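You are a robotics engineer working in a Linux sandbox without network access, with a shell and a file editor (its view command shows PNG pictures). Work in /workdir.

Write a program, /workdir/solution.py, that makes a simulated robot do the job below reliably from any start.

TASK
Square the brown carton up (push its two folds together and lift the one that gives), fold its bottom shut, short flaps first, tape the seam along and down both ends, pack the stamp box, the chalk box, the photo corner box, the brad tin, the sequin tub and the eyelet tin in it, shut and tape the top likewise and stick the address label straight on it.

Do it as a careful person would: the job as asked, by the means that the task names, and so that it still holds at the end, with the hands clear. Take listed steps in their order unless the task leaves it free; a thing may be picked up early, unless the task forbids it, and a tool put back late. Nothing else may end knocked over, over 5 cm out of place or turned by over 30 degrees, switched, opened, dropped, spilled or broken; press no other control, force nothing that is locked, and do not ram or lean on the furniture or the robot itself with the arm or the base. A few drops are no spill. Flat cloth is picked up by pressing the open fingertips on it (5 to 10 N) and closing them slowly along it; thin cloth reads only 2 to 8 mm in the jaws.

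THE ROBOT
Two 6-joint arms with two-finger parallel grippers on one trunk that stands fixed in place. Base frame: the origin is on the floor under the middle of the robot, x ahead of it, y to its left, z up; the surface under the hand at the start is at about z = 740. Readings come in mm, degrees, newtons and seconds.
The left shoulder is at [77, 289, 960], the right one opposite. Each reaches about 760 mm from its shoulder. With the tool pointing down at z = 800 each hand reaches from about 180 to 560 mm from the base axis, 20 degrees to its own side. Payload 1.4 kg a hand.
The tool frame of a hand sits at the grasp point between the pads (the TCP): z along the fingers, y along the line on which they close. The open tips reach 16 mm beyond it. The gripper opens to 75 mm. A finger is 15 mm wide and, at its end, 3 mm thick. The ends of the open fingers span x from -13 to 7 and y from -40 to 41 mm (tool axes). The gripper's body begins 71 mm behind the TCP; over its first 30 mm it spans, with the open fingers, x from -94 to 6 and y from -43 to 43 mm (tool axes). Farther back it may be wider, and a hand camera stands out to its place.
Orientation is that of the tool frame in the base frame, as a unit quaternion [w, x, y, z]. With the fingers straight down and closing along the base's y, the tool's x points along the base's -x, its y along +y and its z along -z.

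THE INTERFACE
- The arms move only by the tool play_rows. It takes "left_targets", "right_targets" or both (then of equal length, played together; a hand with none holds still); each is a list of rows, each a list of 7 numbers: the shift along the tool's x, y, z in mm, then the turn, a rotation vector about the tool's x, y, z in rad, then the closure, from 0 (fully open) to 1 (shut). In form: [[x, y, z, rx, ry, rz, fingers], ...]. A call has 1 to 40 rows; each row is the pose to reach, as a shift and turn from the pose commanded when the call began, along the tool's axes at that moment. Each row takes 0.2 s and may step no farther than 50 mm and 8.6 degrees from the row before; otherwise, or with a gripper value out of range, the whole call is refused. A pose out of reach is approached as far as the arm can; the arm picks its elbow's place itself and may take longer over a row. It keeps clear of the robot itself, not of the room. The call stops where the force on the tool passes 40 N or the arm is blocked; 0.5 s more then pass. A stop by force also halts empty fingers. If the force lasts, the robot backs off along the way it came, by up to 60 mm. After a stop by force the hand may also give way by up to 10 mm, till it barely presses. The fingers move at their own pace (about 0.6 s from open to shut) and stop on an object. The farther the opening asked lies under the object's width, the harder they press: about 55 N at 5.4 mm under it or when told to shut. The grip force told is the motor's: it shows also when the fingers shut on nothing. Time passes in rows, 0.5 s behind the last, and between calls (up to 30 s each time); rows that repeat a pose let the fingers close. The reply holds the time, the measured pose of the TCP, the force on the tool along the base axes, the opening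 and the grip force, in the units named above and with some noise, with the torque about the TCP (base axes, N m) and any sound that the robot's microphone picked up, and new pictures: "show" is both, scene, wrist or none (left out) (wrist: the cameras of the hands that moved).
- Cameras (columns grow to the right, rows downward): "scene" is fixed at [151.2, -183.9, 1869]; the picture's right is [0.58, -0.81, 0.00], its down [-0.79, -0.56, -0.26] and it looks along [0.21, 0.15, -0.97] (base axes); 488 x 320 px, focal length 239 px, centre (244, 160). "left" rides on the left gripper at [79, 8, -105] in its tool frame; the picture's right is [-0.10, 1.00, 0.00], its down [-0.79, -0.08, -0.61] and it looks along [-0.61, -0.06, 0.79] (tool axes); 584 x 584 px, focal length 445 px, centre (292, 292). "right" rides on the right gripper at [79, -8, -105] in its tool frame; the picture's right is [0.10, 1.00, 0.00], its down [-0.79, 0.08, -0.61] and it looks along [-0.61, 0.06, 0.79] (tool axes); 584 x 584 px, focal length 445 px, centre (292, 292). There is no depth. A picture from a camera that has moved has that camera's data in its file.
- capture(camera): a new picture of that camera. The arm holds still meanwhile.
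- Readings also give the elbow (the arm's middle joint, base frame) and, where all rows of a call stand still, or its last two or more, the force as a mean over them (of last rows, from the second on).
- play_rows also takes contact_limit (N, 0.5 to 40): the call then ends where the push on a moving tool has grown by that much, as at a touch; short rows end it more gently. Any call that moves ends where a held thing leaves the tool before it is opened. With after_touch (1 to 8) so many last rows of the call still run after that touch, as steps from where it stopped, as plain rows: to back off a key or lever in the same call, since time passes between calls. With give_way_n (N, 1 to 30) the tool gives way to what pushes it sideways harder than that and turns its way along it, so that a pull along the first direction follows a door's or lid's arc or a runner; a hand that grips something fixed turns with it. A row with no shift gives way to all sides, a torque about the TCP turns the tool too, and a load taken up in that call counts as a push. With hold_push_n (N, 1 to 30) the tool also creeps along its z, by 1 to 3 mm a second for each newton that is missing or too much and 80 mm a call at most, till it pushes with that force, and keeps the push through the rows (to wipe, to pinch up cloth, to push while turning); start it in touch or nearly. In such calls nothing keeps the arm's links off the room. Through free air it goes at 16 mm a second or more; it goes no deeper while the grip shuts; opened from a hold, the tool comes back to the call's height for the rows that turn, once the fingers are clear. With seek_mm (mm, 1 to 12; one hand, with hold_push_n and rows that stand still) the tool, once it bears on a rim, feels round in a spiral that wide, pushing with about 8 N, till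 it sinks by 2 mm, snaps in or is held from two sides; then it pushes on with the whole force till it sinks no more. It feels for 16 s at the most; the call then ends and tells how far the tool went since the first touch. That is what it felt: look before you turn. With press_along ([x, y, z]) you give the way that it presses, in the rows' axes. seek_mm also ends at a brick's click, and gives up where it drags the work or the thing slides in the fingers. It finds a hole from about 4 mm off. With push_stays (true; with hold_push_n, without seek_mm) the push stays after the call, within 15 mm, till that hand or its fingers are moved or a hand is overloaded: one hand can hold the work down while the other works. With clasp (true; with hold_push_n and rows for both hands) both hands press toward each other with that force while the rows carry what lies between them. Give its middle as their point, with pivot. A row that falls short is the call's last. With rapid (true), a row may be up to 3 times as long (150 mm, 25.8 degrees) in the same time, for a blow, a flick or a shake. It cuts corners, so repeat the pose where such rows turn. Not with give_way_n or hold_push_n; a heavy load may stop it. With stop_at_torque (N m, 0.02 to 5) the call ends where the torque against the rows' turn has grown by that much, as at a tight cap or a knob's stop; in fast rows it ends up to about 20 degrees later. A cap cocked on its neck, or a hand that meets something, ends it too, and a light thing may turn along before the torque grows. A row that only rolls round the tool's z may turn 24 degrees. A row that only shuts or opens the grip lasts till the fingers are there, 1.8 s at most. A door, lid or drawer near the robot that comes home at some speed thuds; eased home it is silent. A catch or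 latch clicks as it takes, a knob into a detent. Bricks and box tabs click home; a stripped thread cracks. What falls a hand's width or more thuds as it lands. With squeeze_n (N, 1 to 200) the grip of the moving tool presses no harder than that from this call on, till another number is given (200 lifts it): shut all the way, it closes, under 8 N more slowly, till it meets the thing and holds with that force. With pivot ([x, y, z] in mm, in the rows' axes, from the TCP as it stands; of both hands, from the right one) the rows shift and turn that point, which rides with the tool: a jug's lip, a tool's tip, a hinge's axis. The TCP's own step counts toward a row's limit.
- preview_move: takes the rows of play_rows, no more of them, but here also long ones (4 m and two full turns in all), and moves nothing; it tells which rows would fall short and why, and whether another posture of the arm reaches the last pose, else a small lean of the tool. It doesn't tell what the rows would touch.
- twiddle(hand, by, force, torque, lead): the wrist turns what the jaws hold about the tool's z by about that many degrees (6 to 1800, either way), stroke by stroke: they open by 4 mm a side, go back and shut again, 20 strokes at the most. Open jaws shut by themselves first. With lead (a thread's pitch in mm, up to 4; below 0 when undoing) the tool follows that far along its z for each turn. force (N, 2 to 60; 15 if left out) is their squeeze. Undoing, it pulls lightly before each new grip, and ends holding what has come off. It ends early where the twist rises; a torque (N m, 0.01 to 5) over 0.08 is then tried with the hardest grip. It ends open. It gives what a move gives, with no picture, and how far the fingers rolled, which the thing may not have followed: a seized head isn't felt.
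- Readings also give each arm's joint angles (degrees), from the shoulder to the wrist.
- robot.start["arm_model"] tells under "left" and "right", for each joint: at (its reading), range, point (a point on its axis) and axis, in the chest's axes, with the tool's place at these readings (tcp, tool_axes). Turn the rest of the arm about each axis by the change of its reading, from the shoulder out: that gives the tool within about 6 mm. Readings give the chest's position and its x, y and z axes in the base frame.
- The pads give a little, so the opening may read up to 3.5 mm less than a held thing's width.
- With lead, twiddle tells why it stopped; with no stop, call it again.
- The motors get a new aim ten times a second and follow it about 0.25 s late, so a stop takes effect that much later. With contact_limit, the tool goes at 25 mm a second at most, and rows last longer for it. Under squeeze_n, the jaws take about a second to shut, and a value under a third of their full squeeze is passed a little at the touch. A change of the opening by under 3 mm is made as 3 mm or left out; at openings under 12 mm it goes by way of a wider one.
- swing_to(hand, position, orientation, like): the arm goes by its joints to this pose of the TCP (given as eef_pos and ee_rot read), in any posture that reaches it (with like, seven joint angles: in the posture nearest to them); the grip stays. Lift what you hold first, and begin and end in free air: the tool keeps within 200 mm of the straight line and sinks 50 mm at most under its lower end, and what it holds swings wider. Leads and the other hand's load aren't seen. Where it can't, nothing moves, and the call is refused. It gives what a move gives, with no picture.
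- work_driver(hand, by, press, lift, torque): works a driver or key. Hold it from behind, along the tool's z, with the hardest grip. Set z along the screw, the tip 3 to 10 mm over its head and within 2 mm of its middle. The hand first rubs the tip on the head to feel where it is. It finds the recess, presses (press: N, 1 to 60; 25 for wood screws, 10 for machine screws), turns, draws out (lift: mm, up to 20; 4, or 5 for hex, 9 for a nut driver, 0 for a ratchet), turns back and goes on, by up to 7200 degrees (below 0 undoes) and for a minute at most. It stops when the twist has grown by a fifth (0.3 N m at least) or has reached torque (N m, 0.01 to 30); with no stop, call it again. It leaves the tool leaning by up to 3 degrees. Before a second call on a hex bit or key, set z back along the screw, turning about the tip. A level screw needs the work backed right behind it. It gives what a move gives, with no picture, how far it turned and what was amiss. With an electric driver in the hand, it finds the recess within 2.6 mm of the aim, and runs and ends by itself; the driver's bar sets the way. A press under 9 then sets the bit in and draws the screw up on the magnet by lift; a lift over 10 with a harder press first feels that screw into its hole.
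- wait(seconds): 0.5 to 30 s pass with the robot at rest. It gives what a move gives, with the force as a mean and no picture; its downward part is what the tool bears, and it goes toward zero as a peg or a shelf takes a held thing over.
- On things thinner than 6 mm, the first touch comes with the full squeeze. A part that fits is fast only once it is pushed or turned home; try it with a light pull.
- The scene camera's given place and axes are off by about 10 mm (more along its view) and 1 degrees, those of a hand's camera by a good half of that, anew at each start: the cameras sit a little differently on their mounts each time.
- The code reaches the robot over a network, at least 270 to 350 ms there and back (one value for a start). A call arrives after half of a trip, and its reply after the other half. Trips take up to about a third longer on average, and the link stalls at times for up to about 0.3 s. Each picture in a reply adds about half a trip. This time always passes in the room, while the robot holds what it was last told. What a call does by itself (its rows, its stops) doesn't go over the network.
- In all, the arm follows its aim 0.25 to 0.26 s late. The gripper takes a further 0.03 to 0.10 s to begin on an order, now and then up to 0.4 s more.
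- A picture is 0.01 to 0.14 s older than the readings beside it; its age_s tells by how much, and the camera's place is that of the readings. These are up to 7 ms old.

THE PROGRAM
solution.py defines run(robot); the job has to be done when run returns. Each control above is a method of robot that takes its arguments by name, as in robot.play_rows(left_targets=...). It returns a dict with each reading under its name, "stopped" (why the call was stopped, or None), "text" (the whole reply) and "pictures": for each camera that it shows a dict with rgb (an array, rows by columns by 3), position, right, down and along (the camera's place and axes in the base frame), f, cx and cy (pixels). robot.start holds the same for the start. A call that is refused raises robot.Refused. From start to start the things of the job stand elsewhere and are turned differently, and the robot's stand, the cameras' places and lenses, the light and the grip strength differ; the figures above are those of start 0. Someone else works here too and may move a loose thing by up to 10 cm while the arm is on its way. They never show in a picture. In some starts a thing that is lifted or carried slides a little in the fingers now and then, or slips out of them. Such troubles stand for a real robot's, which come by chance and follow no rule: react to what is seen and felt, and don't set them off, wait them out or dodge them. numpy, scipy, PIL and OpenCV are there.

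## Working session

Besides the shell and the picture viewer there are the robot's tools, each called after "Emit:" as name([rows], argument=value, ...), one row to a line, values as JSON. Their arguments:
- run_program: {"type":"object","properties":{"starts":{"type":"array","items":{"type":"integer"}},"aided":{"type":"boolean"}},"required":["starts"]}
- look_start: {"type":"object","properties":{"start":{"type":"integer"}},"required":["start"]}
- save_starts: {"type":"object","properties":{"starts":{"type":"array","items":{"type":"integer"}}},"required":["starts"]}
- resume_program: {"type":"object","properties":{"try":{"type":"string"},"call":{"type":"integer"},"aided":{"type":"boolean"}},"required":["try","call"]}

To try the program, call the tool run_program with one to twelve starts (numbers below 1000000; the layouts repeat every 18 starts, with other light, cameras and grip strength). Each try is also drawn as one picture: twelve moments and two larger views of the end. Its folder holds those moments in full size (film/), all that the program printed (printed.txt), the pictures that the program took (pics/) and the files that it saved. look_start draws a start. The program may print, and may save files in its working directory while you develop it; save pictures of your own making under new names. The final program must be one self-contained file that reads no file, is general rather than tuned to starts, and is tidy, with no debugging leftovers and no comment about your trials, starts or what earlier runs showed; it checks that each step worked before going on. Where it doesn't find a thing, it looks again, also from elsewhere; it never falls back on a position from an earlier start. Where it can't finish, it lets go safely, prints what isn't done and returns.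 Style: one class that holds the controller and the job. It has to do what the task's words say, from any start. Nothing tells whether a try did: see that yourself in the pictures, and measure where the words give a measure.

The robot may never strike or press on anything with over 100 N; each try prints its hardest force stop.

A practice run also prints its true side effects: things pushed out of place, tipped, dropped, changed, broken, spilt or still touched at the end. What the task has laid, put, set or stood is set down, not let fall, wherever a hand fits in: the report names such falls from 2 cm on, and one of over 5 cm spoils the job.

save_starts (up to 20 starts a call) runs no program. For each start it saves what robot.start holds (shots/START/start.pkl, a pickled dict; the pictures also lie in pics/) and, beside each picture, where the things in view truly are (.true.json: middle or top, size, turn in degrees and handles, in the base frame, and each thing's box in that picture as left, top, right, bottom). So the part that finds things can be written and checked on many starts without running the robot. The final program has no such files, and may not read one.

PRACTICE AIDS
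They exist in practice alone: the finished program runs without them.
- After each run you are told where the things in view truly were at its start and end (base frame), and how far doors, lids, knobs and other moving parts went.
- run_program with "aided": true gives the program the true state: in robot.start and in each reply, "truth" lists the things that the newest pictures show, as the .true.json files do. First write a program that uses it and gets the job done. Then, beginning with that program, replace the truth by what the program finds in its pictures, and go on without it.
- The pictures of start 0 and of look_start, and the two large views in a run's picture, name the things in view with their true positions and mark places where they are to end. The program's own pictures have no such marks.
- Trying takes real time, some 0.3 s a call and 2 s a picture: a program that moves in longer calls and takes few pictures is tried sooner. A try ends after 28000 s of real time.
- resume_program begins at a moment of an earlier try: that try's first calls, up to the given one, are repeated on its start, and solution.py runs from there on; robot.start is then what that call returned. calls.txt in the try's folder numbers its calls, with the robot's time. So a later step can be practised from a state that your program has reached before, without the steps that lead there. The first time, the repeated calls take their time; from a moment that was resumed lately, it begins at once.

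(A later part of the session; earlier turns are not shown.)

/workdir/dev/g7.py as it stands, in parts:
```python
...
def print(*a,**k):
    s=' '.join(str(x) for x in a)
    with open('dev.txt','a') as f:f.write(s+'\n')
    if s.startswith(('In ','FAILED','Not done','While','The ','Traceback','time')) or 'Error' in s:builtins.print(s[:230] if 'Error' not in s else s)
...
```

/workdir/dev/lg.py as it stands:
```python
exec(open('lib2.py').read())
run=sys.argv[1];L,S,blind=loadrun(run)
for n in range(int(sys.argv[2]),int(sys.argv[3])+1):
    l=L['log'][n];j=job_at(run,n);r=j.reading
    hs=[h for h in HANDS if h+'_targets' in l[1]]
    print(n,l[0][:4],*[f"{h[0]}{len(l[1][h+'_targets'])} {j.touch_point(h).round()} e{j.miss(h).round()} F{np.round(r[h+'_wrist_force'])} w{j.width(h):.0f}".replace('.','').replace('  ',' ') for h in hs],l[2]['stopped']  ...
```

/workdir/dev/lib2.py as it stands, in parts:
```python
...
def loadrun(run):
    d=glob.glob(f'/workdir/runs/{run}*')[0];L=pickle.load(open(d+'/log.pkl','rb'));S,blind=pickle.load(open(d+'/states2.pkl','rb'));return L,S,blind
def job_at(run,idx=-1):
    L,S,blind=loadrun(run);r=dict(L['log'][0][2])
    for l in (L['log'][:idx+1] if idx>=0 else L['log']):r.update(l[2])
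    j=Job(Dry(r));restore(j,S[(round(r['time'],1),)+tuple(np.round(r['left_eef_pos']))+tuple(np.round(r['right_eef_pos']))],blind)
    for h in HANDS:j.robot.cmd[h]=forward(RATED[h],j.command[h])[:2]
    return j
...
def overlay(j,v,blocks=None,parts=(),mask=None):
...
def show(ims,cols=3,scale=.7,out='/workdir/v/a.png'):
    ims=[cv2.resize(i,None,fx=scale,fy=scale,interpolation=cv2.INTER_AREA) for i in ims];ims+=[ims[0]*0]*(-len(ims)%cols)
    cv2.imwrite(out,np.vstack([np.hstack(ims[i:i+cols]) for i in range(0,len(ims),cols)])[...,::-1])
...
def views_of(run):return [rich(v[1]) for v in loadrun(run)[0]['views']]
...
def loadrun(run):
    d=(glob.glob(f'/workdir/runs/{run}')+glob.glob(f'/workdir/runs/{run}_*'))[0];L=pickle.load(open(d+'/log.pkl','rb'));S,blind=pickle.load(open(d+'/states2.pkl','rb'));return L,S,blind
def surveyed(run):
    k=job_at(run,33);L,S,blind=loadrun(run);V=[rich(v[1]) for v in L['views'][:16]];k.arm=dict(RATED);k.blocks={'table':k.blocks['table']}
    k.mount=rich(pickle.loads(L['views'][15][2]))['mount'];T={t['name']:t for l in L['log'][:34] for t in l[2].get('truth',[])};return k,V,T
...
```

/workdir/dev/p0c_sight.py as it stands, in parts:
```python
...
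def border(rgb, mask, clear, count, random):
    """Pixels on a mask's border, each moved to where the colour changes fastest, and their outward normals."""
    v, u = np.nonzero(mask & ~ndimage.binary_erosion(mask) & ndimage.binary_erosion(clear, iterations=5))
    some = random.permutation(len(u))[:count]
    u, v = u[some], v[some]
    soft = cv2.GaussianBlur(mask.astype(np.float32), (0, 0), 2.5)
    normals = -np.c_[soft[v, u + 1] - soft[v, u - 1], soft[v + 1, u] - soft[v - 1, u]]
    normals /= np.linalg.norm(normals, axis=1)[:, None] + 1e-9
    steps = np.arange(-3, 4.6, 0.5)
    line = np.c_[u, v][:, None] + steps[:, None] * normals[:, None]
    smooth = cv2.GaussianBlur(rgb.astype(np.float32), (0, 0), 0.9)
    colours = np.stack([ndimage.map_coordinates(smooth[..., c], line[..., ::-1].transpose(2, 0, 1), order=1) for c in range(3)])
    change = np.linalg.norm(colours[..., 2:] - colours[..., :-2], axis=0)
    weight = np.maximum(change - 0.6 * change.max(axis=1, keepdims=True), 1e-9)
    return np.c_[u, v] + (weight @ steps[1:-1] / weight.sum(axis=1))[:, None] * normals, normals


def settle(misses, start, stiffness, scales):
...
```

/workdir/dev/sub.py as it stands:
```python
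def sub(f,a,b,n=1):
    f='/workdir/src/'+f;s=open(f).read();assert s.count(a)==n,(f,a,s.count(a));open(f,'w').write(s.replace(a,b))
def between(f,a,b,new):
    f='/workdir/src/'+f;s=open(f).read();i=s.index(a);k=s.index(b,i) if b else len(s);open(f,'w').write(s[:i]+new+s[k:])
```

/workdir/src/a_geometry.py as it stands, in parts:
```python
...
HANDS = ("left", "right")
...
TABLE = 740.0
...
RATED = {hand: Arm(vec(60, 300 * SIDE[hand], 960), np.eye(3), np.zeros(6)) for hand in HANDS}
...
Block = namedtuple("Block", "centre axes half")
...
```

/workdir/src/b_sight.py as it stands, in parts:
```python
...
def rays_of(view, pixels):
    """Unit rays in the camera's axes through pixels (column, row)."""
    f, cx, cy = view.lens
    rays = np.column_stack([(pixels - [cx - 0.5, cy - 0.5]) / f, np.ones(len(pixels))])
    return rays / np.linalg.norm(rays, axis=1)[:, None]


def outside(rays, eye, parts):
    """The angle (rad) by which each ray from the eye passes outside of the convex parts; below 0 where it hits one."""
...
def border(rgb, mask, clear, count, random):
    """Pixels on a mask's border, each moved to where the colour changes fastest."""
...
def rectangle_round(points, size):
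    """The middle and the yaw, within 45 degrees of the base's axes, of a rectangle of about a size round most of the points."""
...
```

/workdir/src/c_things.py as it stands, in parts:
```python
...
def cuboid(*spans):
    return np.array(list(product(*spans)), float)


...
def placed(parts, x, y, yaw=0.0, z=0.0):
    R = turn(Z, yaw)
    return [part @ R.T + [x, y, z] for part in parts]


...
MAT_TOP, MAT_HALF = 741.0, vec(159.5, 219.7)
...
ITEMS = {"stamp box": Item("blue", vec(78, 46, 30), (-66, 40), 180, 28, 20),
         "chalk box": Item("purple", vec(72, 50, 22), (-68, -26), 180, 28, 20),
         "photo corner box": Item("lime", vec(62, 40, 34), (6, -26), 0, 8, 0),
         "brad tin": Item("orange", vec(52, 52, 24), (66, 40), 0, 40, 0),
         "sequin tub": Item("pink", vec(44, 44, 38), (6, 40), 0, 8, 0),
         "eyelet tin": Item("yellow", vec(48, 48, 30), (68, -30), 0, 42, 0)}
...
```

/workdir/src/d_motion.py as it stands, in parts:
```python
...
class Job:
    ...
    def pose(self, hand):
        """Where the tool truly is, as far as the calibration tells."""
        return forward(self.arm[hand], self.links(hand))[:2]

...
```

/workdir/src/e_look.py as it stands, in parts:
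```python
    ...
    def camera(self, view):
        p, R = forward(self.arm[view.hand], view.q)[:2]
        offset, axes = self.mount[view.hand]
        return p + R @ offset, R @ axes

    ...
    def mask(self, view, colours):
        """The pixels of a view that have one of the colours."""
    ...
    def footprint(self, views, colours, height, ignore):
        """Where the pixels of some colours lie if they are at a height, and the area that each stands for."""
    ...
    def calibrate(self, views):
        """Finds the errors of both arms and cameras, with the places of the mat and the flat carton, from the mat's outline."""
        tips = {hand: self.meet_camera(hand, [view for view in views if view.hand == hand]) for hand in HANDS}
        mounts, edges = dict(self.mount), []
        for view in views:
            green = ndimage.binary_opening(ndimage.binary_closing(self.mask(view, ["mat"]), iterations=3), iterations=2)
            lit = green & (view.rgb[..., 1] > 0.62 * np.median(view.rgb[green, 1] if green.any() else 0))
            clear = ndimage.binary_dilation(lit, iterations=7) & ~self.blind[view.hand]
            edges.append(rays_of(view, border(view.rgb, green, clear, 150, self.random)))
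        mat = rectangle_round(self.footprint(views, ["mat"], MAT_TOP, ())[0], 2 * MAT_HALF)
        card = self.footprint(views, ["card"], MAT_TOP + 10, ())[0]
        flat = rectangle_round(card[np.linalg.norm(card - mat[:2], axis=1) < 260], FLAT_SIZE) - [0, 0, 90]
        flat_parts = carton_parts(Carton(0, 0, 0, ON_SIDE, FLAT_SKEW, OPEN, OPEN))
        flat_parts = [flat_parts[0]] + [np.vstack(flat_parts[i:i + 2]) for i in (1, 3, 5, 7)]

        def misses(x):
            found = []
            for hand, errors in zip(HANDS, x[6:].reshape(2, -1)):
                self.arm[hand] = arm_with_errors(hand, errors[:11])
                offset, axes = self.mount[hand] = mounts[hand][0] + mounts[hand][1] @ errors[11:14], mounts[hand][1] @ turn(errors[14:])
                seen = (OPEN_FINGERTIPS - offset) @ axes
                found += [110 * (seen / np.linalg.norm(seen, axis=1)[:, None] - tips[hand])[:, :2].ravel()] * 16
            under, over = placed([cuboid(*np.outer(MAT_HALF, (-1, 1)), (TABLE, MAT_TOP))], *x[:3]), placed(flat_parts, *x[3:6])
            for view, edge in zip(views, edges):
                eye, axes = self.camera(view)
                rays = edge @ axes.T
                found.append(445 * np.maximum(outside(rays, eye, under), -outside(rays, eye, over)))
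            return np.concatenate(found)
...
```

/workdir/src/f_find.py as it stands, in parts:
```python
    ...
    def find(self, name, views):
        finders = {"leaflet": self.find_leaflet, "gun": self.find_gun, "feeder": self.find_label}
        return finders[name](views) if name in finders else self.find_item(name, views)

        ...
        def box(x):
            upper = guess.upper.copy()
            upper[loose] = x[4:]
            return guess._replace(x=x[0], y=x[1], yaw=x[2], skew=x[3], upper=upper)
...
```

```bash
cd /workdir; grep -l "left the tool" runs/*/printed.txt runs/*/dev.txt runs/*/calls.txt 2>/dev/null | sed 's/\/[a-z]*.txt//' | sort -u | while read d; do echo "$d: $(grep -h 'TEXT.*left the tool' $d/dev.txt $d/printed.txt 2>/dev/null | cut -c1-70 | head -3 | tr '\n' ';')"; done; ls runs | wc -l;  grep -v "heard: rip" runs/123_start13/dev.txt | grep -v "^    [0-9]* (" | cut -c1-200 | sed -n '/turn_for_packing/,$p'
```

```text
runs/021_start10:   TEXT 21 stopped in row 6 (right hand): the held thing left the tool;;  TEXT 25 stopped in row 5 (right hand): the held thing left the tool;;
runs/082_start10:   TEXT 12 stopped in row 4 (right hand): the held thing left the tool;;
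runs/123_start13:   TEXT 831 stopped in row 6 (right hand): the held thing left the tool;
runs/123_start3:   TEXT 770 stopped in row 22 (left hand): the held thing left the tool;
175
turn_for_packing 435-448
pack['stamp box'] 448-465
pack['chalk box'] 465-482
pack['photo corner box'] 482-500
pack['brad tin'] 500-518
In pack, the sequin tub is caught on its way down.
  [544] box [393.  12. -59.  93.] [0. 0. 0. 0.] q0.95 err[ 2.6 -4.1  0. ] 0.3 W88/92 B90/-/-/90 T-1/1/1/0
In pack, the sequin tub is caught on its way down.
  [559] box [393.  12. -59.  93.] [0. 0. 0. 0.] q0.96 err[ 1.2 -3.5  0. ] -0.3 W88/92 B90/-/90/90 T-1/1/1/0
In pack, the sequin tub is caught on its way down.
  [574] box [393.  12. -59.  93.] [0. 0. 0. 0.] q0.96 err[ 1.5 -3.3  0. ] -0.4 W88/92 B90/-/90/90 T-1/1/1/0
pack['sequin tub'] 518-581
pack['eyelet tin'] 581-598
  inside ['stamp box', 'chalk box', 'photo corner box', 'brad tin', 'sequin tub', 'eyelet tin']
check_packing 598-605
  bend (0, 42.0, 7) True calls [45, 2, 2, 2, 38, 38]
  bend (2, 42.0, 7) True calls [44, 2, 2, 2, 38, 38]
  [625] box [402.  11. -54.  87.] [15.  0. 10.  0.] q0.97 err[8.  2.9 0. ] 4.6 W88/92 B-/90/90/- T14/14/1/0
  [640] box [400.   9. -55.  89.] [87.  0. 87.  0.] q0.93 err[6.3 1.3 0. ] 3.6 W88/92 B-/-/90/- T84/84/-0/-0
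fold_short_flaps 605-640
  [653] box [431.  42.  29.  91.] [87.  0. 87.  0.] q0.94 err[ 1.7 -3.6  0. ] 0.5 W88/92 B-/90/90/90 T84/84/-0/-0
  bend (1, 42.0, 7) True calls [45, 2, 2, 2, 38, 38]
  bend (3, 42.0, 7) True calls [45, 2, 2, 2, 38, 38]
  [672] box [435.  37.  28.  95.] [87.  9. 87. 14.] q0.95 err[13.8  2.3  0. ] 0.0 W90/90 B-/90/90/90 T84/84/14/14
  [688] box [436.  38.  28.  95.] [87. 53. 87. 53.] q0.96 err[15.1  3.9  0. ] -0.0 W90/90 B-/90/-/90 T88/88/52/53
fold_long_flaps 640-688
  [699] box [430.  35.  28.  90.] [90. 90. 90. 90.] q0.99 err[ 2.5 -3.4  0. ] -0.1 W90/90 B90/-/90/90 T90/90/90/90
  held [29.4  0.3 -0.3] [15.  51.2 55.6] place [425.6  45.4  28.9]
  gun -131 handle [-5.3  1.6  2.5] middle [-5.5  2.1  0.9] tilt 91
  boxoff -131 [-0.7  4.1  0. ] 0.1
  gun -80 handle [-7.5 -0.4  1.1] middle [-7.8 -0.4 -2.2] tilt 90
  boxoff -80 [-7.2  3.7  0. ] 0.1
  gun 80 handle [-4.6  2.9  0.9] middle [-4.4  4.  -1.5] tilt 90
  boxoff 80 [-7.2  3.7  0. ] 0.1
  TEXT 744 heard: snap
  [755] box [442.  43.  28.  95.] [90. 90. 90. 90.] q0.96 err[14.   4.9  0. ] 0.8 W90/90 B90/90/-/90 T90/90/90/90
  bare 0
tape_seam 688-759
  label None
  TEXT 773 stopped in row 1 (right hand): the force on the tool passed its limit at 40 N (the readings are from after the stop); the commanded pose is now the measured one
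In stick_label, a move was stopped (stopped in row 1 (right hand): the force on the tool passed its limit at 40 N (the readings are from after the stop); the commanded pose is now the measured one).
  label None
In stick_label, the feeder is not found.
  label None
  TEXT 831 stopped in row 6 (right hand): the held thing left the tool; the commanded pose is now the measured one
In stick_label, a move was stopped (stopped in row 6 (right hand): the held thing left the tool; the commanded pose is now the measured one).
  label None
In stick_label, the feeder is not found.
  label None
In stick_label, the feeder is not found.
stick_label 759-913
FAILED 25 sticking the label on
time 2378.2
tidy_up 913-929
```

```bash
cd /workdir/dev; OMP_NUM_THREADS=1 python3 lg.py 123_start13 766 776; OMP_NUM_THREADS=1 python3 lg.py 123_start13 825 832; cat > q1.py <<'E'
exec(open('lib2.py').read())
L,S,b=loadrun('123_start13')
for n in (34,768,770,771,772,773,774,790,826,831,832):
    l=L['log'][n];j=job_at('123_start13',n)
    print(n,l[0],j.label,j.blocks.get('feeder',Block(0,0,0)).centre,[ (t['name'],t['centre'],t['yaw'],t['tilt']) for t in l[2].get('truth',[]) if 'label' in t['name']])
print(L['log'][773][2]['text']);print(j.arm)
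E
OMP_NUM_THREADS=1 python3 q1.py; cat pv.py
```

```text
766 play r11 [ 513 -268 942] e[ 0 -0 -5] F[-11 -0 -4] w74 
767 capt 
768 play r15 [ 497 -335 942] e[-5 -2 -0] F[15 0 4] w74 
769 capt 
770 play r26 [ 473 -303 811] e[-0 0 -0] F[ 2 2 -9] w45 
771 play r5 [ 500 -301 823] e[-0 -0 -0] F[-3 1 3] w45 
772 play r6 [ 514 -304 813] e[-3 -0 -2] F[-5 0 4] w45 
773 play r6 [ 517 -303 819] e[ 0 -0 0] F[ 3 1 -0] w0 stopped in row 1 (right hand): the force on the tool passed its limit at 40 N (the readings are from after the stop); the commanded pose is now the measured one
774 play l2 [259 339 948] e[-0 -0 0] F[-2 -0 -0] w75 r2 [ 517 -303 819] e[-0 0 0] F[1 1 1] w0 
775 play l6 [259 339 948] e[0 0 0] F[-0 -0 -1] w75 
776 play l2 [259 339 949] e[0 0 0] F[-0 -1 -1] w75 
825 play r14 [ 495 -334 930] e[-5 -1 -8] F[11 -0 3] w75 
826 capt 
827 play r20 [ 487 -292 815] e[ 0 -0 -0] F[-4 1 6] w45 
828 play r5 [ 504 -292 819] e[-0 0 0] F[-5 1 5] w45 
829 play r6 [ 526 -291 814] e[-0 -0 -1] F[-5 0 5] w45 
830 play r6 [ 523 -292 809] e[-3 -0 -6] F[-8 1 6] w7 
831 play r25 [ 508 -292 827] e[ 0 0 -0] F[ 0 -0 -1] w0 stopped in row 6 (right hand): the held thing left the tool; the commanded pose is now the measured one
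832 play l2 [258 341 948] e[ 0 -0 0] F[-0 -1 -0] w75 r2 [ 508 -292 827] e[0 0 0] F[-1 -1 -1] w0 
34 play_rows [ 550.1 -309.3    0.8] [ 586.  -308.5  777.5] [('address label', [545.0, -308.0, 815.0], -90.0, 0), ('label feeder', [571.0, -308.0, 777.0], -90.0, 0)]
768 play_rows [ 554.4 -303.     0.4] [ 579.4 -303.3  777.5] [('address label', [545.0, -308.0, 815.0], -90.0, 0), ('label feeder', [571.0, -308.0, 777.0], -90.0, 0)]
770 play_rows [ 554.4 -303.     0.4] [ 579.4 -303.3  777.5] [('address label', [545.0, -308.0, 815.0], -90.0, 0), ('label feeder', [571.0, -308.0, 777.0], -90.0, 0)]
771 play_rows [ 554.4 -303.     0.4] [ 579.4 -303.3  777.5] [('address label', [545.0, -308.0, 815.0], -90.0, 0), ('label feeder', [571.0, -308.0, 777.0], -90.0, 0)]
772 play_rows [ 554.4 -303.     0.4] [ 579.4 -303.3  777.5] [('address label', [545.0, -308.0, 815.0], -90.0, 0), ('label feeder', [571.0, -308.0, 777.0], -90.0, 0)]
773 play_rows [ 554.4 -303.     0.4] [ 579.4 -303.3  777.5] [('address label', [552.0, -309.0, 823.0], -90.0, 1), ('label feeder', [571.0, -308.0, 777.0], -90.0, 0)]
774 play_rows [ 554.4 -303.     0.4] [ 579.4 -303.3  777.5] [('address label', [552.0, -309.0, 823.0], -90.0, 1), ('label feeder', [571.0, -308.0, 777.0], -90.0, 0)]
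790 play_rows None [ 584.4 -311.1  777.5] [('address label', [449.0, -331.0, 871.0], -162.0, 97), ('label feeder', [571.0, -308.0, 777.0], -90.0, 0)]
826 capture [ 563.6 -289.6    2.8] [ 583.7 -310.4  777.5] [('address label', [471.0, -315.0, 891.0], 144.0, 90), ('label feeder', [571.0, -308.0, 777.0], -90.0, 0)]
831 play_rows [ 563.6 -289.6    2.8] [ 583.7 -310.4  777.5] [('address label', [420.0, -351.0, 740.0], 114.0, 180), ('label feeder', [569.0, -308.0, 777.0], -90.0, 0)]
832 play_rows [ 563.6 -289.6    2.8] [ 583.7 -310.4  777.5] [('address label', [420.0, -351.0, 740.0], 114.0, 180), ('label feeder', [569.0, -308.0, 777.0], -90.0, 0)]
time: 2075.2
left_eef_pos: [262.1, 343.0, 963.9]
left_ee_rot: [-0.034, -0.013, 0.999, -0.001]
left_wrist_force: [0.0, -1.3, 0.1]
left_mean force: [5.14, 0.21, 1.83]
left_moment: [0.02, 0.0, -0.03]
left_width: 74.8
left_grasp_force: 0.1
left_joint angles: [-9.9, -1.1, 0.0, 110.2, 74.8, 90.5, -8.3]
left_elbow: [75.0, 302.9, 1223.9]
right_eef_pos: [489.3, -304.5, 850.4]
right_ee_rot: [0.398, -0.575, 0.583, -0.413]
right_wrist_force: [3.4, 0.9, -0.2]
right_mean force: [-7.2, 1.69, 5.31]
right_moment: [-0.04, 0.14, 0.01]
right_width: 0.2
right_grasp_force: 56.0
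right_joint angles: [9.0, 33.3, 0.0, 150.6, -73.6, 99.9, -87.1]
right_elbow: [223.0, -274.0, 1181.0]
right joints allow a turn about the tool's z of: [210.0, -30.0]
chest position: [0.2, 0.2, 960.1]
chest axes: [[1.0, 0.0, 0.0], [0.0, 1.0, 0.0], [0.0, 0.0, 1.0]]
stops so far: 1, the hardest at 40 N
stopped in row 1 (right hand): the force on the tool passed its limit at 40 N (the readings are from after the stop); the commanded pose is now the measured one
{'left': Arm(base=array([ 67.3, 295.3, 955.5]), axes=array([[ 1.,  0., -0.],
       [ 0.,  1.,  0.],
       [ 0., -0.,  1.]]), zero=array([ 0., -0.,  0.,  0.,  0.,  0.])), 'right': Arm(base=array([  76.9, -302.5,  950.7]), axes=array([[ 1., -0., -0.],
       [-0.,  1., -0.],
       [ 0.,  0.,  1.]]), zero=array([-0. , -0. , -0. ,  0.1,  0. , -0. ]))}
exec(open('lib2.py').read())
# usage: pv.py run n1 n2 ... : hand views at calls
run=sys.argv[1];L,S,blind=loadrun(run);want=[int(a) for a in sys.argv[2:]]
print([n for n,*_ in L['views']])
show([rich(v).rgb for n,v,st,T in L['views'] if n in want],min(3,len(want)) if len(want)!=4 else 2,.75 if len(want)<5 else .6)
```

```bash
cd /workdir/dev; cat > q2.py <<'E'
exec(open('lib2.py').read())
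for k in (1,2,3,5,9,10,11,12,13,14,15):
    run=f'123_start{k}';L,S,b=loadrun(run);j=job_at(run,36)
    T={t['name']:t for l in L['log'][:36] for t in l[2].get('truth',[])}
    s=f'{k}'
    for n in ('feeder',*ITEMS):
        t=[v for kk,v in T.items() if n in kk]
        if t and n in j.blocks:s+=' '+n[:2]+str((j.blocks[n].centre-t[0]['centre'])[:2].round().astype(int)).replace('  ',' ')
    t=[v for kk,v in T.items() if 'address' in kk][0];s+=f" lab{(j.label[:2]-t['centre'][:2]).round()}"
    t=[v for kk,v in T.items() if 'mat' in kk];s+=f" mat{(j.mat[:2]-t[0]['centre'][:2]).round()}" if t else ''
    print(s,*[(j.arm[h].base-RATED[h].base).round() for h in HANDS],*[np.degrees(j.arm[h].zero).round(1) for h in HANDS])
E
OMP_NUM_THREADS=1 python3 q2.py; cat ../src/b_sight.py
```

```text
1 fe[ 5 -1] st[-2 0] ch[-2 0] ph[-3 -1] br[-3 -1] se[-3 0] ey[0 1] lab[-2. -1.] [ 5. -1. -1.] [12. -3. -4.] [-0.5  0.   0.4  1.1  0.9  1.7] [ 0.5 -0.1  0.2  2.9 -0.9  3.7]
2 fe[-2 -2] st[-2 0] ch[-1 0] ph[-3 -1] br[-2 0] se[-2 1] ey[-2 1] lab[-1. -1.] [ 1. -2. -2.] [16.  1. -7.] [-0.5  0.   0.   0.4  1.3  0.8] [ 0.7 -0.2 -0.1  4.3 -1.3 -1.6]
3 fe[6 1] st[-3 0] ch[-6 -1] ph[-4 -1] br[-2 0] se[-4 1] ey[-5 -1] lab[-3.  1.] [-9.  0. -2.] [-1. -3. -5.] [ 0.3 -0.3  0.2 -1.9 -1.9  3.2] [ 0.4 -0.4 -0.2  0.4 -0.5  3.8]
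5 fe[10 0] st[0 0] ch[0 1] ph[-2 1] br[1 1] se[0 1] ey[-1 1] lab[-1.  2.] [-1.  0. -0.] [-8. -2. -2.] [-0.1  0.2  0.1 -0.  -0.1 -0.2] [ 0.1 -0.3  0.1 -1.6  0.3  1.4]
9 fe[ 8 -3] st[-2 -1] ch[-2 0] ph[-2 -1] br[-1 0] se[-2 0] ey[-2 -1] lab[-3. -0.] [-2.  1. -4.] [13. -2. -6.] [ 0.1 -0.2 -0.4  0.4 -1.3  0.6] [-0.4 -0.3  0.2  3.3  2.3 -1.1]
10 fe[ 8 -1] st[-2 0] ch[-1 0] ph[-2 -1] br[-1 -1] se[-2 0] ey[0 1] lab[-2. -0.] [ 3.  3. -2.] [-2. -0.  1.] [ 0.  -0.1  0.3  0.6 -1.  -1.2] [ 0.5  0.3  0.1 -0.3 -1.1  1.5]
11 fe[6 1] st[-3 0] ch[-2 1] ph[-3 0] br[-3 1] se[-4 0] ey[-1 1] lab[-4. -0.] [-0.  2.  0.] [10.  1. -4.] [-0.3  0.1  0.4 -0.2  0.1 -1.4] [ 0.2 -0.1  0.1  2.5 -0.6 -0.6]
12 fe[5 0] st[-3 1] ch[-4 1] ph[-3 1] br[-5 0] se[-4 1] ey[3 0] lab[-6. -1.] [ 3.  7. -6.] [17.  3. -6.] [ 0.4 -0.4  0.1  0.9 -2.7 -3.8] [ 0.7  0.3 -0.4  4.9 -2.  -1.7]
13 fe[15 0] st[2 8] ch[ 1 10] ph[ 6 -4] br[ 4 -4] se[ 3 -1] ey[-1 -1] lab[ 5. -1.] [ 7. -5. -5.] [17. -3. -9.] [ 0.  -0.3  0.4  1.8  0.5  1.4] [-0.4 -0.4 -0.4  4.8  2.5 -0.2]
14 fe[ 7 -1] st[-3 -1] ch[-2 0] ph[-3 0] br[-2 -1] se[-2 -1] ey[ 0 -2] lab[-2. -1.] [ 2.  4. -5.] [11.  0. -3.] [ 0.2 -0.3 -0.   0.8 -2.   0. ] [ 0.4  0.3  0.1  2.9 -0.4 -1.3]
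15 fe[9 0] st[-2 -1] ch[-1 0] ph[-2 -1] br[ 0 -2] se[1 1] ey[1 1] lab[-1.  0.] [ 7.  0. -3.] [-0. -2. -4.] [-0.2  0.1  0.   2.  -0.5  3.8] [ 0.2 -0.2 -0.1  0.4  0.5 -1. ]


# --------------------------------------------------------------------------- sight

# A hand camera's picture, with the arm's joint angles, the lens (f, cx, cy), the other arm as balls and its colours.
View = namedtuple("View", "hand q rgb lens other masks")


def rays_of(view, pixels):
    """Unit rays in the camera's axes through pixels (column, row)."""
    f, cx, cy = view.lens
    rays = np.column_stack([(pixels - [cx - 0.5, cy - 0.5]) / f, np.ones(len(pixels))])
    return rays / np.linalg.norm(rays, axis=1)[:, None]


def outside(rays, eye, parts):
    """The angle (rad) by which each ray from the eye passes outside of the convex parts; below 0 where it hits one."""
    least = np.ones(len(rays))
    for part in parts:
        seen = part - eye
        seen /= np.linalg.norm(seen, axis=1)[:, None]
        x, y, z = middle = seen.mean(axis=0)
        flat = seen @ [[y, x * z], [-x, y * z], [0, -x * x - y * y]] / np.maximum(seen @ middle, 0.02)[:, None]
        ring = cv2.convexHull(flat.astype(np.float32), returnPoints=False)[:, 0]
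        normals = cross(seen[np.roll(ring, -1)], seen[ring])
        normals /= np.linalg.norm(normals, axis=1)[:, None] + 1e-12
        least = np.minimum(least, (normals @ rays.T).max(axis=0))
    return least


def tints(rgb):
    """Red and blue against green, in hundredths of a logarithm, and the brightness of the strongest channel."""
    smooth = cv2.GaussianBlur(rgb.astype(np.float32), (0, 0), 1.2) + 0.5
    red, blue = (100 * np.log(smooth[..., c] / smooth[..., 1]) for c in (0, 2))
    return red, blue, smooth.max(axis=2)


def border(rgb, mask, clear, count, random):
    """Pixels on a mask's border, each moved to where the colour changes fastest."""
    v, u = np.nonzero(mask & ~ndimage.binary_erosion(mask) & ndimage.binary_erosion(clear, iterations=5))
    some = random.permutation(len(u))[:count]
    u, v = u[some], v[some]
    soft = cv2.GaussianBlur(mask.astype(np.float32), (0, 0), 2.5)
    normals = np.column_stack([soft[v, u - 1] - soft[v, u + 1], soft[v - 1, u] - soft[v + 1, u]])
    normals /= np.linalg.norm(normals, axis=1)[:, None] + 1e-9
    steps = np.arange(-3, 4.6, 0.5)
    line = [v[:, None] + steps * normals[:, 1:], u[:, None] + steps * normals[:, :1]]
    smooth = cv2.GaussianBlur(rgb.astype(np.float32), (0, 0), 0.9)
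    colours = np.stack([ndimage.map_coordinates(smooth[..., c], line, order=1) for c in range(3)])
    change = np.linalg.norm(colours[..., 2:] - colours[..., :-2], axis=0)
    weight = np.maximum(change - 0.6 * change.max(axis=1, keepdims=True), 1e-9)
    return np.column_stack([u, v]) + (weight @ steps[1:-1] / weight.sum(axis=1))[:, None] * normals


def rectangle_round(points, size):
    """The middle and the yaw, within 45 degrees of the base's axes, of a rectangle of about a size round most of the points."""
    if len(points) < 100:
        raise Trouble("the mat or the carton on it is not in sight")
    spans = {yaw: np.percentile(points @ turn(Z, yaw)[:2, :2], [2, 98], axis=0) for yaw in range(-44, 45, 2)}
    yaw = min(spans, key=lambda yaw: np.linalg.norm(np.ptp(spans[yaw], axis=0) - 0.95 * size))
    return vec(*turn(Z, yaw)[:2, :2] @ spans[yaw].mean(axis=0), yaw)


# Postures of the right arm, mirrored for the left, and poses (x, y, z, yaw, tilt) over the table's ends.
SURVEY_POSTURES = [(9, 21, 1, 69, 19, -86), (32, 15, 13, 35, -7, -94), (-4, 3, 45, 51, 62, 22), (53, 22, -8, 66, 12, 108),
                   (72, 30, -2, 77, -47, -5)]
SURVEY_SIDES = [(440, 300, 1010, 15, 22), (380, 330, 980, 0, 0), (250, 350, 965, 0, -8)]
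OPEN_FINGERTIPS = np.array([(5.2, -39, 14.5), (5.2, 39, 14.5)])
# The size of an arm's errors: six joints' zeros, the base's shift and lean, the camera's shift and turn.
USUAL_ERRORS = (0.4, 0.4, 0.4, 1.8, 1.5, 2.1, 0.9, 0.7, 0.7, 0.15, 0.35, 2.5, 3.7, 6.6, 0.3, 0.3, 0.3)


def arm_with_errors(hand, errors):
    """An arm whose joints' zeros are off, though hardly its TCP in the middle of its reach."""
    arm, middle = RATED[hand]._replace(zero=np.radians(errors[:6])), np.radians([0, 30, -10, 68, 0, 0])
    shift = forward(RATED[hand], middle)[0] - forward(arm, middle)[0] + vec(-1.4, 0, -1.4) + errors[6:9]
    return Arm(arm.base + shift, turn(vec(errors[9], errors[10] - 0.9, 0)), arm.zero)
```

```bash
cd /workdir/dev; cat > q3.py <<'E'
exec(open('lib2.py').read())
run=sys.argv[1];L,S,b=loadrun(run);j=job_at(run,36);V=views_of(run)[:16]
T={t['name']:t for l in L['log'][:36] for t in l[2].get('truth',[])}
print([ (n,t['centre'],t['yaw']) for n,t in T.items() if n in('brown carton',) or 'mat' in n],j.mat,j.box[:3],j.cast,j.mount)
under=placed([cuboid(*np.outer(MAT_HALF,(-1,1)),(TABLE,MAT_TOP))],*j.mat)
show([overlay(j,V[i],{},under,['mat']) for i in map(int,sys.argv[2:])],4,.6)
E
OMP_NUM_THREADS=1 python3 q3.py 123_start13 0 1 2 3 4 5 6 7 8 9 10 11 12 13 14 15
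```

```text
[('brown carton', [425.0, 170.0, 743.0], -90.0)] [424.5  87.4   0.5] (np.float64(424.84335137738685), np.float64(87.01661571516186), np.float64(-89.4162076294777)) {'left': array([ 2.7, -4.6]), 'right': array([ 2.7, -3.5])} {'right': (array([  78.6,   -9.3, -104.2]), array([[ 0.1, -0.8, -0.6],
       [ 1. ,  0.1,  0.1],
       [-0. , -0.6,  0.8]])), 'left': (array([  82. ,   13.1, -109.8]), array([[-0.1, -0.8, -0.6],
       [ 1. , -0.1, -0.1],
       [-0. , -0.6,  0.8]]))}
```

View /workdir/v/a.png

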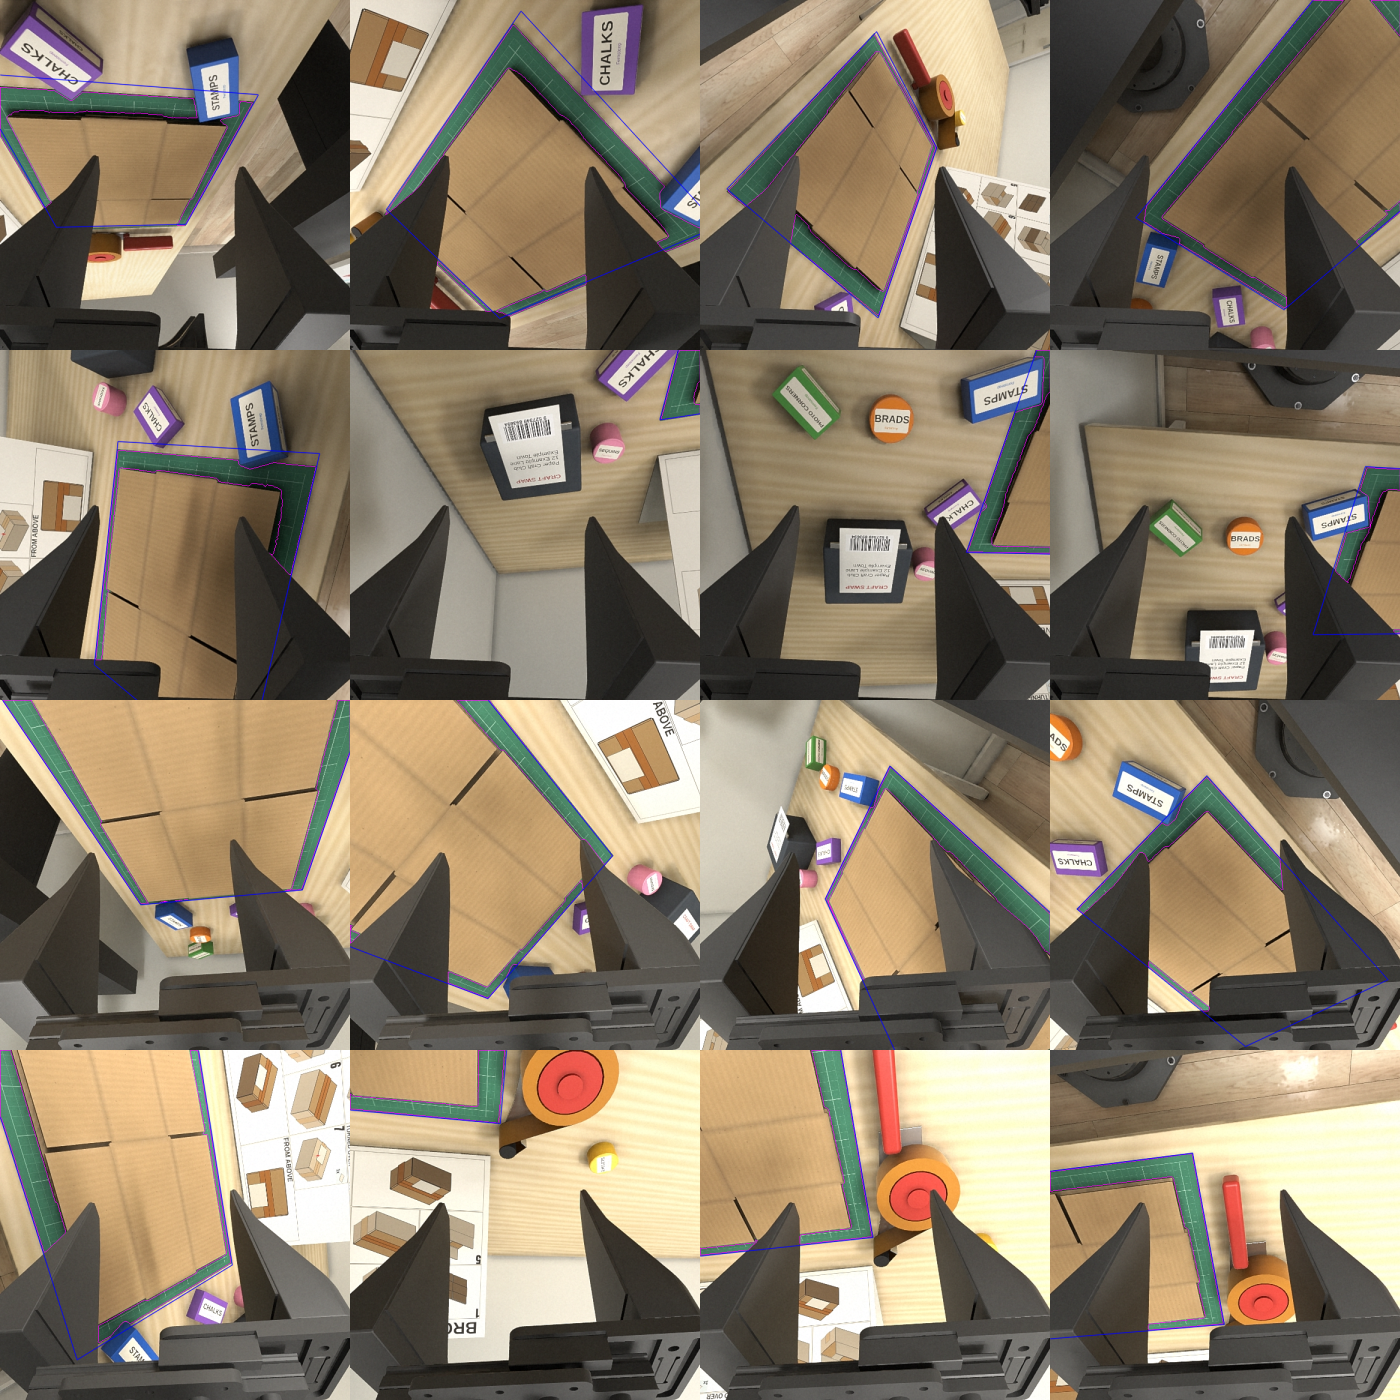

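```bash
cd /workdir/dev; cat > q4.py <<'E'
exec(open('lib2.py').read())
_s=settle;AG=[]
def settle(m,*a):
    x=_s(m,*a)
    if len(x)>30:e=np.abs(m(x));AG.append(((e<2).mean(),(e<1).mean()))
    return x
for run in sys.argv[1:]:
    try:j,V,T=surveyed(run)
    except Exception as e:print(run,'no',e);continue
    t0=time.time()
    try:j.calibrate(V)
    except Trouble as e:print(run,e);continue
    t0=time.time()-t0;E=[]
    for n in ITEMS:
        t=[v for kk,v in T.items() if n in kk]
        if t and j.find(n,V):E.append((j.blocks[n].centre-t[0]['centre'])[:2])
    E=np.array(E);print(run,'agree %.2f %.2f'%AG[-1],len(E),'mean',E.mean(0),'max',np.abs(E).max().round(1),f'{t0:.0f}s',np.degrees(j.arm['right'].zero)[3:],flush=True)
E
R="123_start13 105_start13 123_start12 123_start2 123_start3 123_start9 123_start1"
OMP_NUM_THREADS=1 python3 q4.py $R > /tmp/a.txt &
sleep 2
python3 - <<'E'
exec(open('/workdir/dev/sub.py').read())
print(open('/workdir/dev/sub.py').read())
E
wait; cat /tmp/a.txt; grep -n "border(" ../src/*.py
```

```text
def sub(f,a,b,n=1):
    f='/workdir/src/'+f;s=open(f).read();assert s.count(a)==n,(f,a,s.count(a));open(f,'w').write(s.replace(a,b))
def between(f,a,b,new):
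    f='/workdir/src/'+f;s=open(f).read();i=s.index(a);k=s.index(b,i) if b else len(s);open(f,'w').write(s[:i]+new+s[k:])

123_start13 agree 0.82 0.69 5 mean [2.  2.3] max 9.7 5s [ 4.8  2.5 -0.2]
105_start13 agree 0.82 0.70 5 mean [0.5 3.4] max 9.4 5s [4.5 2.4 0.1]
123_start12 agree 0.93 0.85 6 mean [  6.9 123.5] max 738.1 5s [ 4.9 -2.  -1.7]
123_start2 agree 0.90 0.82 5 mean [-2.   0.1] max 2.5 5s [ 4.3 -1.3 -1.6]
123_start3 agree 0.97 0.92 5 mean [-4.1 -0.2] max 5.5 5s [ 0.4 -0.5  3.8]
123_start9 agree 0.96 0.87 5 mean [-1.8 -0.6] max 2.1 5s [ 3.3  2.3 -1.1]
123_start1 agree 0.96 0.86 5 mean [-1.9 -0.3] max 3.0 5s [ 2.9 -0.9  3.7]
../src/b_sight.py:38:def border(rgb, mask, clear, count, random):
../src/e_look.py:111:        edge = nearby(border(view.rgb, mask, ~self.blind[view.hand], 1500, self.random))[1][:300]
../src/e_look.py:185:            edges.append(rays_of(view, border(view.rgb, green, clear, 150, self.random)))
```

```bash
cd /workdir/dev; python3 - <<'E'
exec(open('/workdir/dev/sub.py').read())
sub('b_sight.py','''"""Pixels on a mask's border, each moved to where the colour changes fastest."""''','''"""Pixels on a mask's border, each moved to where the colour changes fastest, and the ways out of the mask there."""''')
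sub('b_sight.py','''[:, None] * normals

''','''[:, None] * normals, normals

''')
sub('e_look.py','''1500, self.random))[1][:300]''','''1500, self.random)[0])[1][:300]''')
between('e_look.py','''        mounts, edges = dict(self.mount), []''','''        card = self.footprint''','''        mounts, edges = dict(self.mount), []
        mat = rectangle_round(self.footprint(views, ["mat"], MAT_TOP, ())[0], 2 * MAT_HALF)
        mat_parts = [cuboid(*np.outer(MAT_HALF, (-1, 1)), (TABLE, MAT_TOP))]
        for view in views:
            green = ndimage.binary_opening(ndimage.binary_closing(self.mask(view, ["mat"]), iterations=3), iterations=2)
            lit = green & (view.rgb[..., 1] > 0.62 * np.median(view.rgb[green, 1] if green.any() else 0))
            clear = ndimage.binary_dilation(lit, iterations=7) & ~self.blind[view.hand]
            (pixels, normals), (eye, axes) = border(view.rgb, green, clear, 150, self.random), self.camera(view)
            inner, outer = (outside(rays_of(view, pixels + way * normals) @ axes.T, eye, placed(mat_parts, *mat)) for way in (-1, 1))
            edges.append((rays_of(view, pixels), outer > inner))
''')
sub('e_look.py','''placed([cuboid(*np.outer(MAT_HALF, (-1, 1)), (TABLE, MAT_TOP))], *x[:3])''','''placed(mat_parts, *x[:3])''')
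sub('e_look.py','''for view, edge in zip(views, edges):''','''for view, (edge, on_rim) in zip(views, edges):''')
sub('e_look.py','''np.maximum(outside(rays, eye, under), -outside(rays, eye, over))''','''np.where(on_rim, outside(rays, eye, under), outside(rays, eye, over))''')
E
sed -i "s/    for n in ITEMS:/    j.find('gun',V)\n    for n in ITEMS:/" q4.py
R1="123_start13 105_start13 123_start12 123_start2 123_start3 123_start9 123_start1 123_start5 123_start10 123_start11 123_start14 123_start15"
R2="104_start0 104_start4 105_start6 105_start7 105_start8 105_start16 099_start10"
OMP_NUM_THREADS=1 python3 q4.py $R1 > /tmp/a.txt & OMP_NUM_THREADS=1 python3 q4.py $R2 > /tmp/b.txt; wait; cat /tmp/a.txt /tmp/b.txt
```

```text
123_start13 agree 0.92 0.82 6 mean [-1.  -0.7] max 1.6 5s [4.7 2.6 0.7]
105_start13 agree 0.92 0.84 6 mean [-0.9 -0.5] max 1.5 5s [4.8 2.6 0.7]
123_start12 agree 0.91 0.81 6 mean [-2.9  0.5] max 5.0 5s [ 4.8 -2.  -1.7]
123_start2 agree 0.83 0.78 5 mean [-2.  0.] max 2.6 5s [ 4.2 -1.3 -1.6]
123_start3 agree 0.92 0.87 5 mean [-4.1 -0.3] max 5.5 5s [ 0.4 -0.5  3.8]
123_start9 agree 0.95 0.86 5 mean [-1.8 -0.6] max 2.1 5s [ 3.3  2.3 -1.1]
123_start1 agree 0.94 0.85 5 mean [-1.9 -0.4] max 2.8 5s [ 2.9 -0.9  3.7]
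123_start5 agree 0.88 0.75 6 mean [-0.5  0.8] max 1.8 4s [-1.6  0.3  1.4]
123_start10 agree 0.93 0.83 6 mean [-1.6 -0.2] max 2.2 4s [-0.3 -1.1  1.5]
123_start11 agree 0.87 0.74 5 mean [-2.4  0.3] max 3.8 4s [ 2.7 -0.6 -0.6]
123_start14 agree 0.90 0.84 6 mean [-2.3 -0.8] max 3.3 5s [ 2.9 -0.3 -1.3]
123_start15 agree 0.95 0.88 6 mean [-0.6 -0.6] max 2.4 5s [ 0.3  0.5 -1. ]
104_start0 agree 0.92 0.83 6 mean [-1.9  0. ] max 2.6 5s [-1.8 -1.3 -0.1]
104_start4 agree 0.87 0.81 6 mean [-1.8 -0.1] max 2.9 5s [ 1.  -1.9 -0.5]
105_start6 agree 0.90 0.78 6 mean [-1.3 -0.3] max 2.4 5s [ 2.8  1.4 -0.5]
105_start7 agree 0.97 0.89 6 mean [-2.9 -0.3] max 4.4 5s [2.9 2.2 2.6]
105_start8 agree 0.89 0.80 6 mean [-1.5 -0.3] max 2.4 5s [ 0.5 -0.  -3.1]
105_start16 agree 0.91 0.83 6 mean [-1.8 -0.1] max 2.8 5s [ 0.9 -0.6 -0.5]
099_start10 agree 0.92 0.83 6 mean [-0.8  0. ] max 1.7 5s [-0.4 -1.1  1.5]
```

```bash
cd /workdir/dev; for a in "123_start3 164 172" "123_start3 212 220" "123_start3 258 265" "123_start2 124 131"; do echo $a; OMP_NUM_THREADS=1 python3 lg.py $a | grep -v "capt\|swin"; done; grep -n "stand_up" ../runs/123_start15/dev.txt; grep -B8 -A6 "In stand_up" ../runs/123_start15/dev.txt | cut -c1-150
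```

```text
123_start3 164 172
165 play l19 [379 155 821] e[-4 1 -2] F[0 1 5] w0 
166 play r15 [ 373 -129 829] e[-0 0 0] F[ 0 -2 5] w0 
167 play l4 [388 135 828] e[ 6 -0 5] F[-2 3 6] w0 r4 [ 384 -106 839] e[6 3 7] F[-3 -3 5] w0 
168 play l3 [387 126 830] e[ 5 -2 7] F[-4 8 5] w0 r3 [385 -98 842] e[ 7 4 10] F[-2 -8 6] w0 
169 play l27 [392 106 913] e[ 1 -21  4] F[-11  0 -1] w0 r27 [405 -82 908] e[ 6 21 -1] F[-12  0 -0] w0 
170 play l2 [393 106 907] e[ 2 -21  5] F[ 2 -2 2] w0 r2 [405 -82 906] e[ 5 21 4] F[1 0 5] w0 
171 play l5 [392 131 899] e[ 2 -3 -3] F[ 0 -1 3] w0 r5 [ 406 -104 901] e[ 6 6 -1] F[-1 1 2] w0 
172 play l2 [391 149 896] e[ 1 1 -6] F[-1 -1 1] w0 r2 [ 406 -122 895] e[ 6 2 -7] F[3 1 1] w0 
123_start3 212 220
212 play r17 [ 384 -129 830] e[ 0 -0 -0] F[ 2 -1 4] w0 
213 play l4 [397 136 827] e[5 0 4] F[-2 3 4] w0 r4 [ 390 -106 836] e[3 2 3] F[-2 -4 6] w0 
214 play l3 [394 127 827] e[ 3 -2 4] F[-4 8 4] w0 r3 [391 -97 840] e[4 5 7] F[-3 -8 1] w0 
215 play l27 [391 107 914] e[ 0 -20  5] F[-11 -1 -2] w0 r27 [399 -82 917] e[-0 21 8] F[-12  0 -1] w0 
216 play l2 [391 107 908] e[ 0 -20  6] F[ 1 -1 3] w0 r2 [398 -82 911] e[-1 21 9] F[0 0 4] w0 
217 play l5 [391 131 901] e[ 1 -3 -1] F[-0 -2 3] w0 r5 [ 398 -101 910] e[-1 9 8] F[1 1 2] w0 
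218 play l2 [390 149 898] e[-1 1 -4] F[-2 0 1] w0 r2 [ 398 -118 907] e[-2 6 5] F[ 6 -0 3] w0 
219 play l24 [ 265 156 1061] e[ 2 -0 0] F[ 3 -3 5] w75 
220 play r19 [ 272 -131 1061] e[-0 -1 -1] F[5 3 4] w75 
123_start3 258 265
258 play r19 [ 388 -127 832] e[ 0 -0 -0] F[1 2 5] w0 
259 play l3 [414 135 827] e[4 1 3] F[-4 4 5] w0 r3 [ 399 -107 837] e[7 2 4] F[-2 -4 4] w0 
260 play l3 [412 125 828] e[ 3 -3 5] F[-4 8 5] w0 r3 [397 -98 838] e[4 3 5] F[-4 -9 5] w0 
261 play l27 [390 124 904] e[-0 -3 -5] F[-12  4 -2] w0 r27 [ 406 -100 901] e[ 7 3 -8] F[-10 -4 -3] w0 
262 play l2 [391 124 900] e[ 1 -3 -2] F[0 4 3] w0 r2 [ 404 -101 895] e[ 4 2 -7] F[-1 -3 4] w0 
263 play l5 [390 132 899] e[-0 -2 -3] F[-1 -1 2] w0 r5 [ 402 -108 894] e[ 3 2 -8] F[2 1 1] w0 
264 play l2 [391 149 897] e[ 1 1 -5] F[ 1 -1 2] w0 r2 [ 403 -124 894] e[ 3 -0 -8] F[2 2 0] w0 
265 play l26 [ 278 123 1085] e[-1 2 -0] F[ 3 -2 2] w75 
123_start2 124 131
125 play l21 [381 153 820] e[-4 0 -3] F[2 2 4] w0 
126 play r17 [ 370 -130 833] e[0 0 0] F[ 1 -1 5] w0 
127 play l3 [392 133 829] e[ 7 -1 5] F[-3 3 6] w0 r3 [ 378 -108 837] e[5 3 5] F[-4 -3 3] w0 
128 play l3 [390 124 830] e[ 6 -3 6] F[-2 9 7] w0 r3 [ 378 -100 839] e[5 3 6] F[ -5 -10  5] w0 
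129 play l27 [394 124 909] e[ 4 -3 -0] F[-10  3 -2] w0 r27 [ 402 -101 902] e[ 3 2 -7] F[-13 -4 -2] w0 
130 play l2 [393 124 902] e[ 3 -3 0] F[2 3 4] w0 r2 [ 403 -100 897] e[ 4 3 -5] F[-1 -4 2] w0 
131 play l5 [392 133 899] e[ 2 -1 -3] F[-2 -1 0] w0 r5 [ 400 -108 897] e[ 1 2 -5] F[3 1 2] w0 
20:In stand_up, the carton is not as it should be.
25:stand_up 99-156
  [99] box [465.  14. -91.  89.] [0. 0. 0. 0.] q0.97 err[-1.6 -1.4  0. ] -0.4 W88/92 B0/-0/-/0 T-/-/-/0
square_up 61-99
    fit n2 wide0 q0.86 [375.   11.4 -85.6  91. ] [0. 0. 0. 0.]
    fit n2 wide1 q0.85 [380.5  12.8 -74.9  79.2] [0. 0. 0. 0.]
    fit n4 wide0 q0.84 [373.1  10.5 -87.4  93.7] [0. 0. 0. 0.]
    fit n4 wide1 q0.82 [361.7   7.1 -83.8  89.4] [0. 0. 0. 0.]
    fit n6 wide0 q0.84 [369.9   8.8 -93.4  96.9] [0. 0. 0. 0.]
    fit n6 wide1 q0.83 [366.4  12.1 -86.8  92.8] [0. 0. 0. 0.]
In stand_up, the carton is not as it should be.
    fit n2 wide0 q0.85 [375.4  13.1 -82.9  88. ] [0. 0. 0. 0.]
  [132] box [401.  12. -87.  88.] [0. 0. 0. 0.] q0.99 err[-0.7  0.6  0. ] 0.3 W88/92 B0/-0/-/0 T-/-/-/0
  [144] box [431.  10. -90.  89.] [0. 0. 0. 0.] q0.97 err[-1.9 -1.5  0. ] 0.0 W88/92 B0/-0/-/0 T-/-/-/0
  [156] box [425.  13. -90.  91.] [0. 0. 0. 0.] q0.94 err[-0.4 -1.1  1. ] -0.5 W90/90 B0/-0/0/0 T-/-/-/-
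stand_up 99-156
  [169] box [441.   4. -59.  82.] [0. 0. 0. 0.] q0.99 err[-0.3  1.7 -1. ] -0.1 W84/- B0/-0/0/0 T1/-/-/-
```

```bash
cd /workdir/dev; cut -c1-200 ../runs/123_start5/dev.txt; cat > q1.py <<'E'
exec(open('lib2.py').read())
j=job_at('123_start5',-1)
for h in HANDS:print(h,j.held[h][:4],j.pose(h)[0])
print({n:b.centre.round() for n,b in j.blocks.items() if not n.startswith('box')},j.mat,j.box[:3])
E
python3 q1.py
```

```text
find_things 0-35
park_gun 35-50
clear_away['stamp box'] 50-52
clear_away['chalk box'] 52-54
In clear_away, the photo corner box is not between the fingers.
  [72] box [ 369.  -57. -101.    2.] [0. 0. 0. 0.] q0.99 err[-1.4 -0.1  0. ] -0.0 W2/178 B0/-0/0/0 T-/-0/-/-
In clear_away, there is no free place for the photo corner box.
  [92] box [ 369.  -57. -101.    2.] [0. 0. 0. 0.] q0.98  W2/178 B-/-/0/0 T0/-0/0/0
In clear_away, there is no free place for the photo corner box.
  [102] box [ 372.  -56. -101.    3.] [0. 0. 0. 0.] q0.97  W2/178 B-/-/0/0 T0/-0/0/0
In clear_away, there is no free place for the photo corner box.
  [112] box [ 371.  -56. -101.    3.] [0. 0. 0. 0.] q0.98  W2/178 B-/-/0/0 T0/-0/0/0
In clear_away, there is no free place for the photo corner box.
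clear_away['photo corner box'] 54-116
FAILED 4 moving the photo corner box aside
time 244.2
In tidy_up, there is no free place for the photo corner box.
In tidy_up, there is no free place for the photo corner box.
In tidy_up, there is no free place for the photo corner box.
In tidy_up, there is no free place for the photo corner box.
In tidy_up, there is no free place for the photo corner box.
tidy_up 116-146
left ('photo corner box', 39.2, array([13.6, -0. ,  9.9]), array([[-0.7,  0. , -0.8],
       [-0. ,  1. ,  0. ],
       [ 0.8,  0. , -0.7]])) [576.1 -15.2 919.7]
right (None, 0.0, array([0., 0., 0.]), array([[1., 0., 0.],
       [0., 1., 0.],
       [0., 0., 1.]])) [199.5 -93.5 997.5]
{'table': array([500.,   0., 640.]), 'wall': array([ 500., -740., 1000.]), 'leaflet': array([ 775., -123.,  860.]), 'feeder': array([ 654., -452.,  778.]), 'feeder label': array([ 617., -448.,  815.]), 'stamp box': array([ 375., -326.,  755.]), 'chalk box': array([ 336., -432.,  751.]), 'brad tin': array([ 459., -379.,  752.]), 'sequin tub': array([ 598., -254.,  759.]), 'eyelet tin': array([670., 258., 755.]), 'gun': array([376., 579., 769.])} [423.3 -60.1   0.2] (np.float64(371.3539990842349), np.float64(-56.155346869528735), np.float64(-101.02754932144046))
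```

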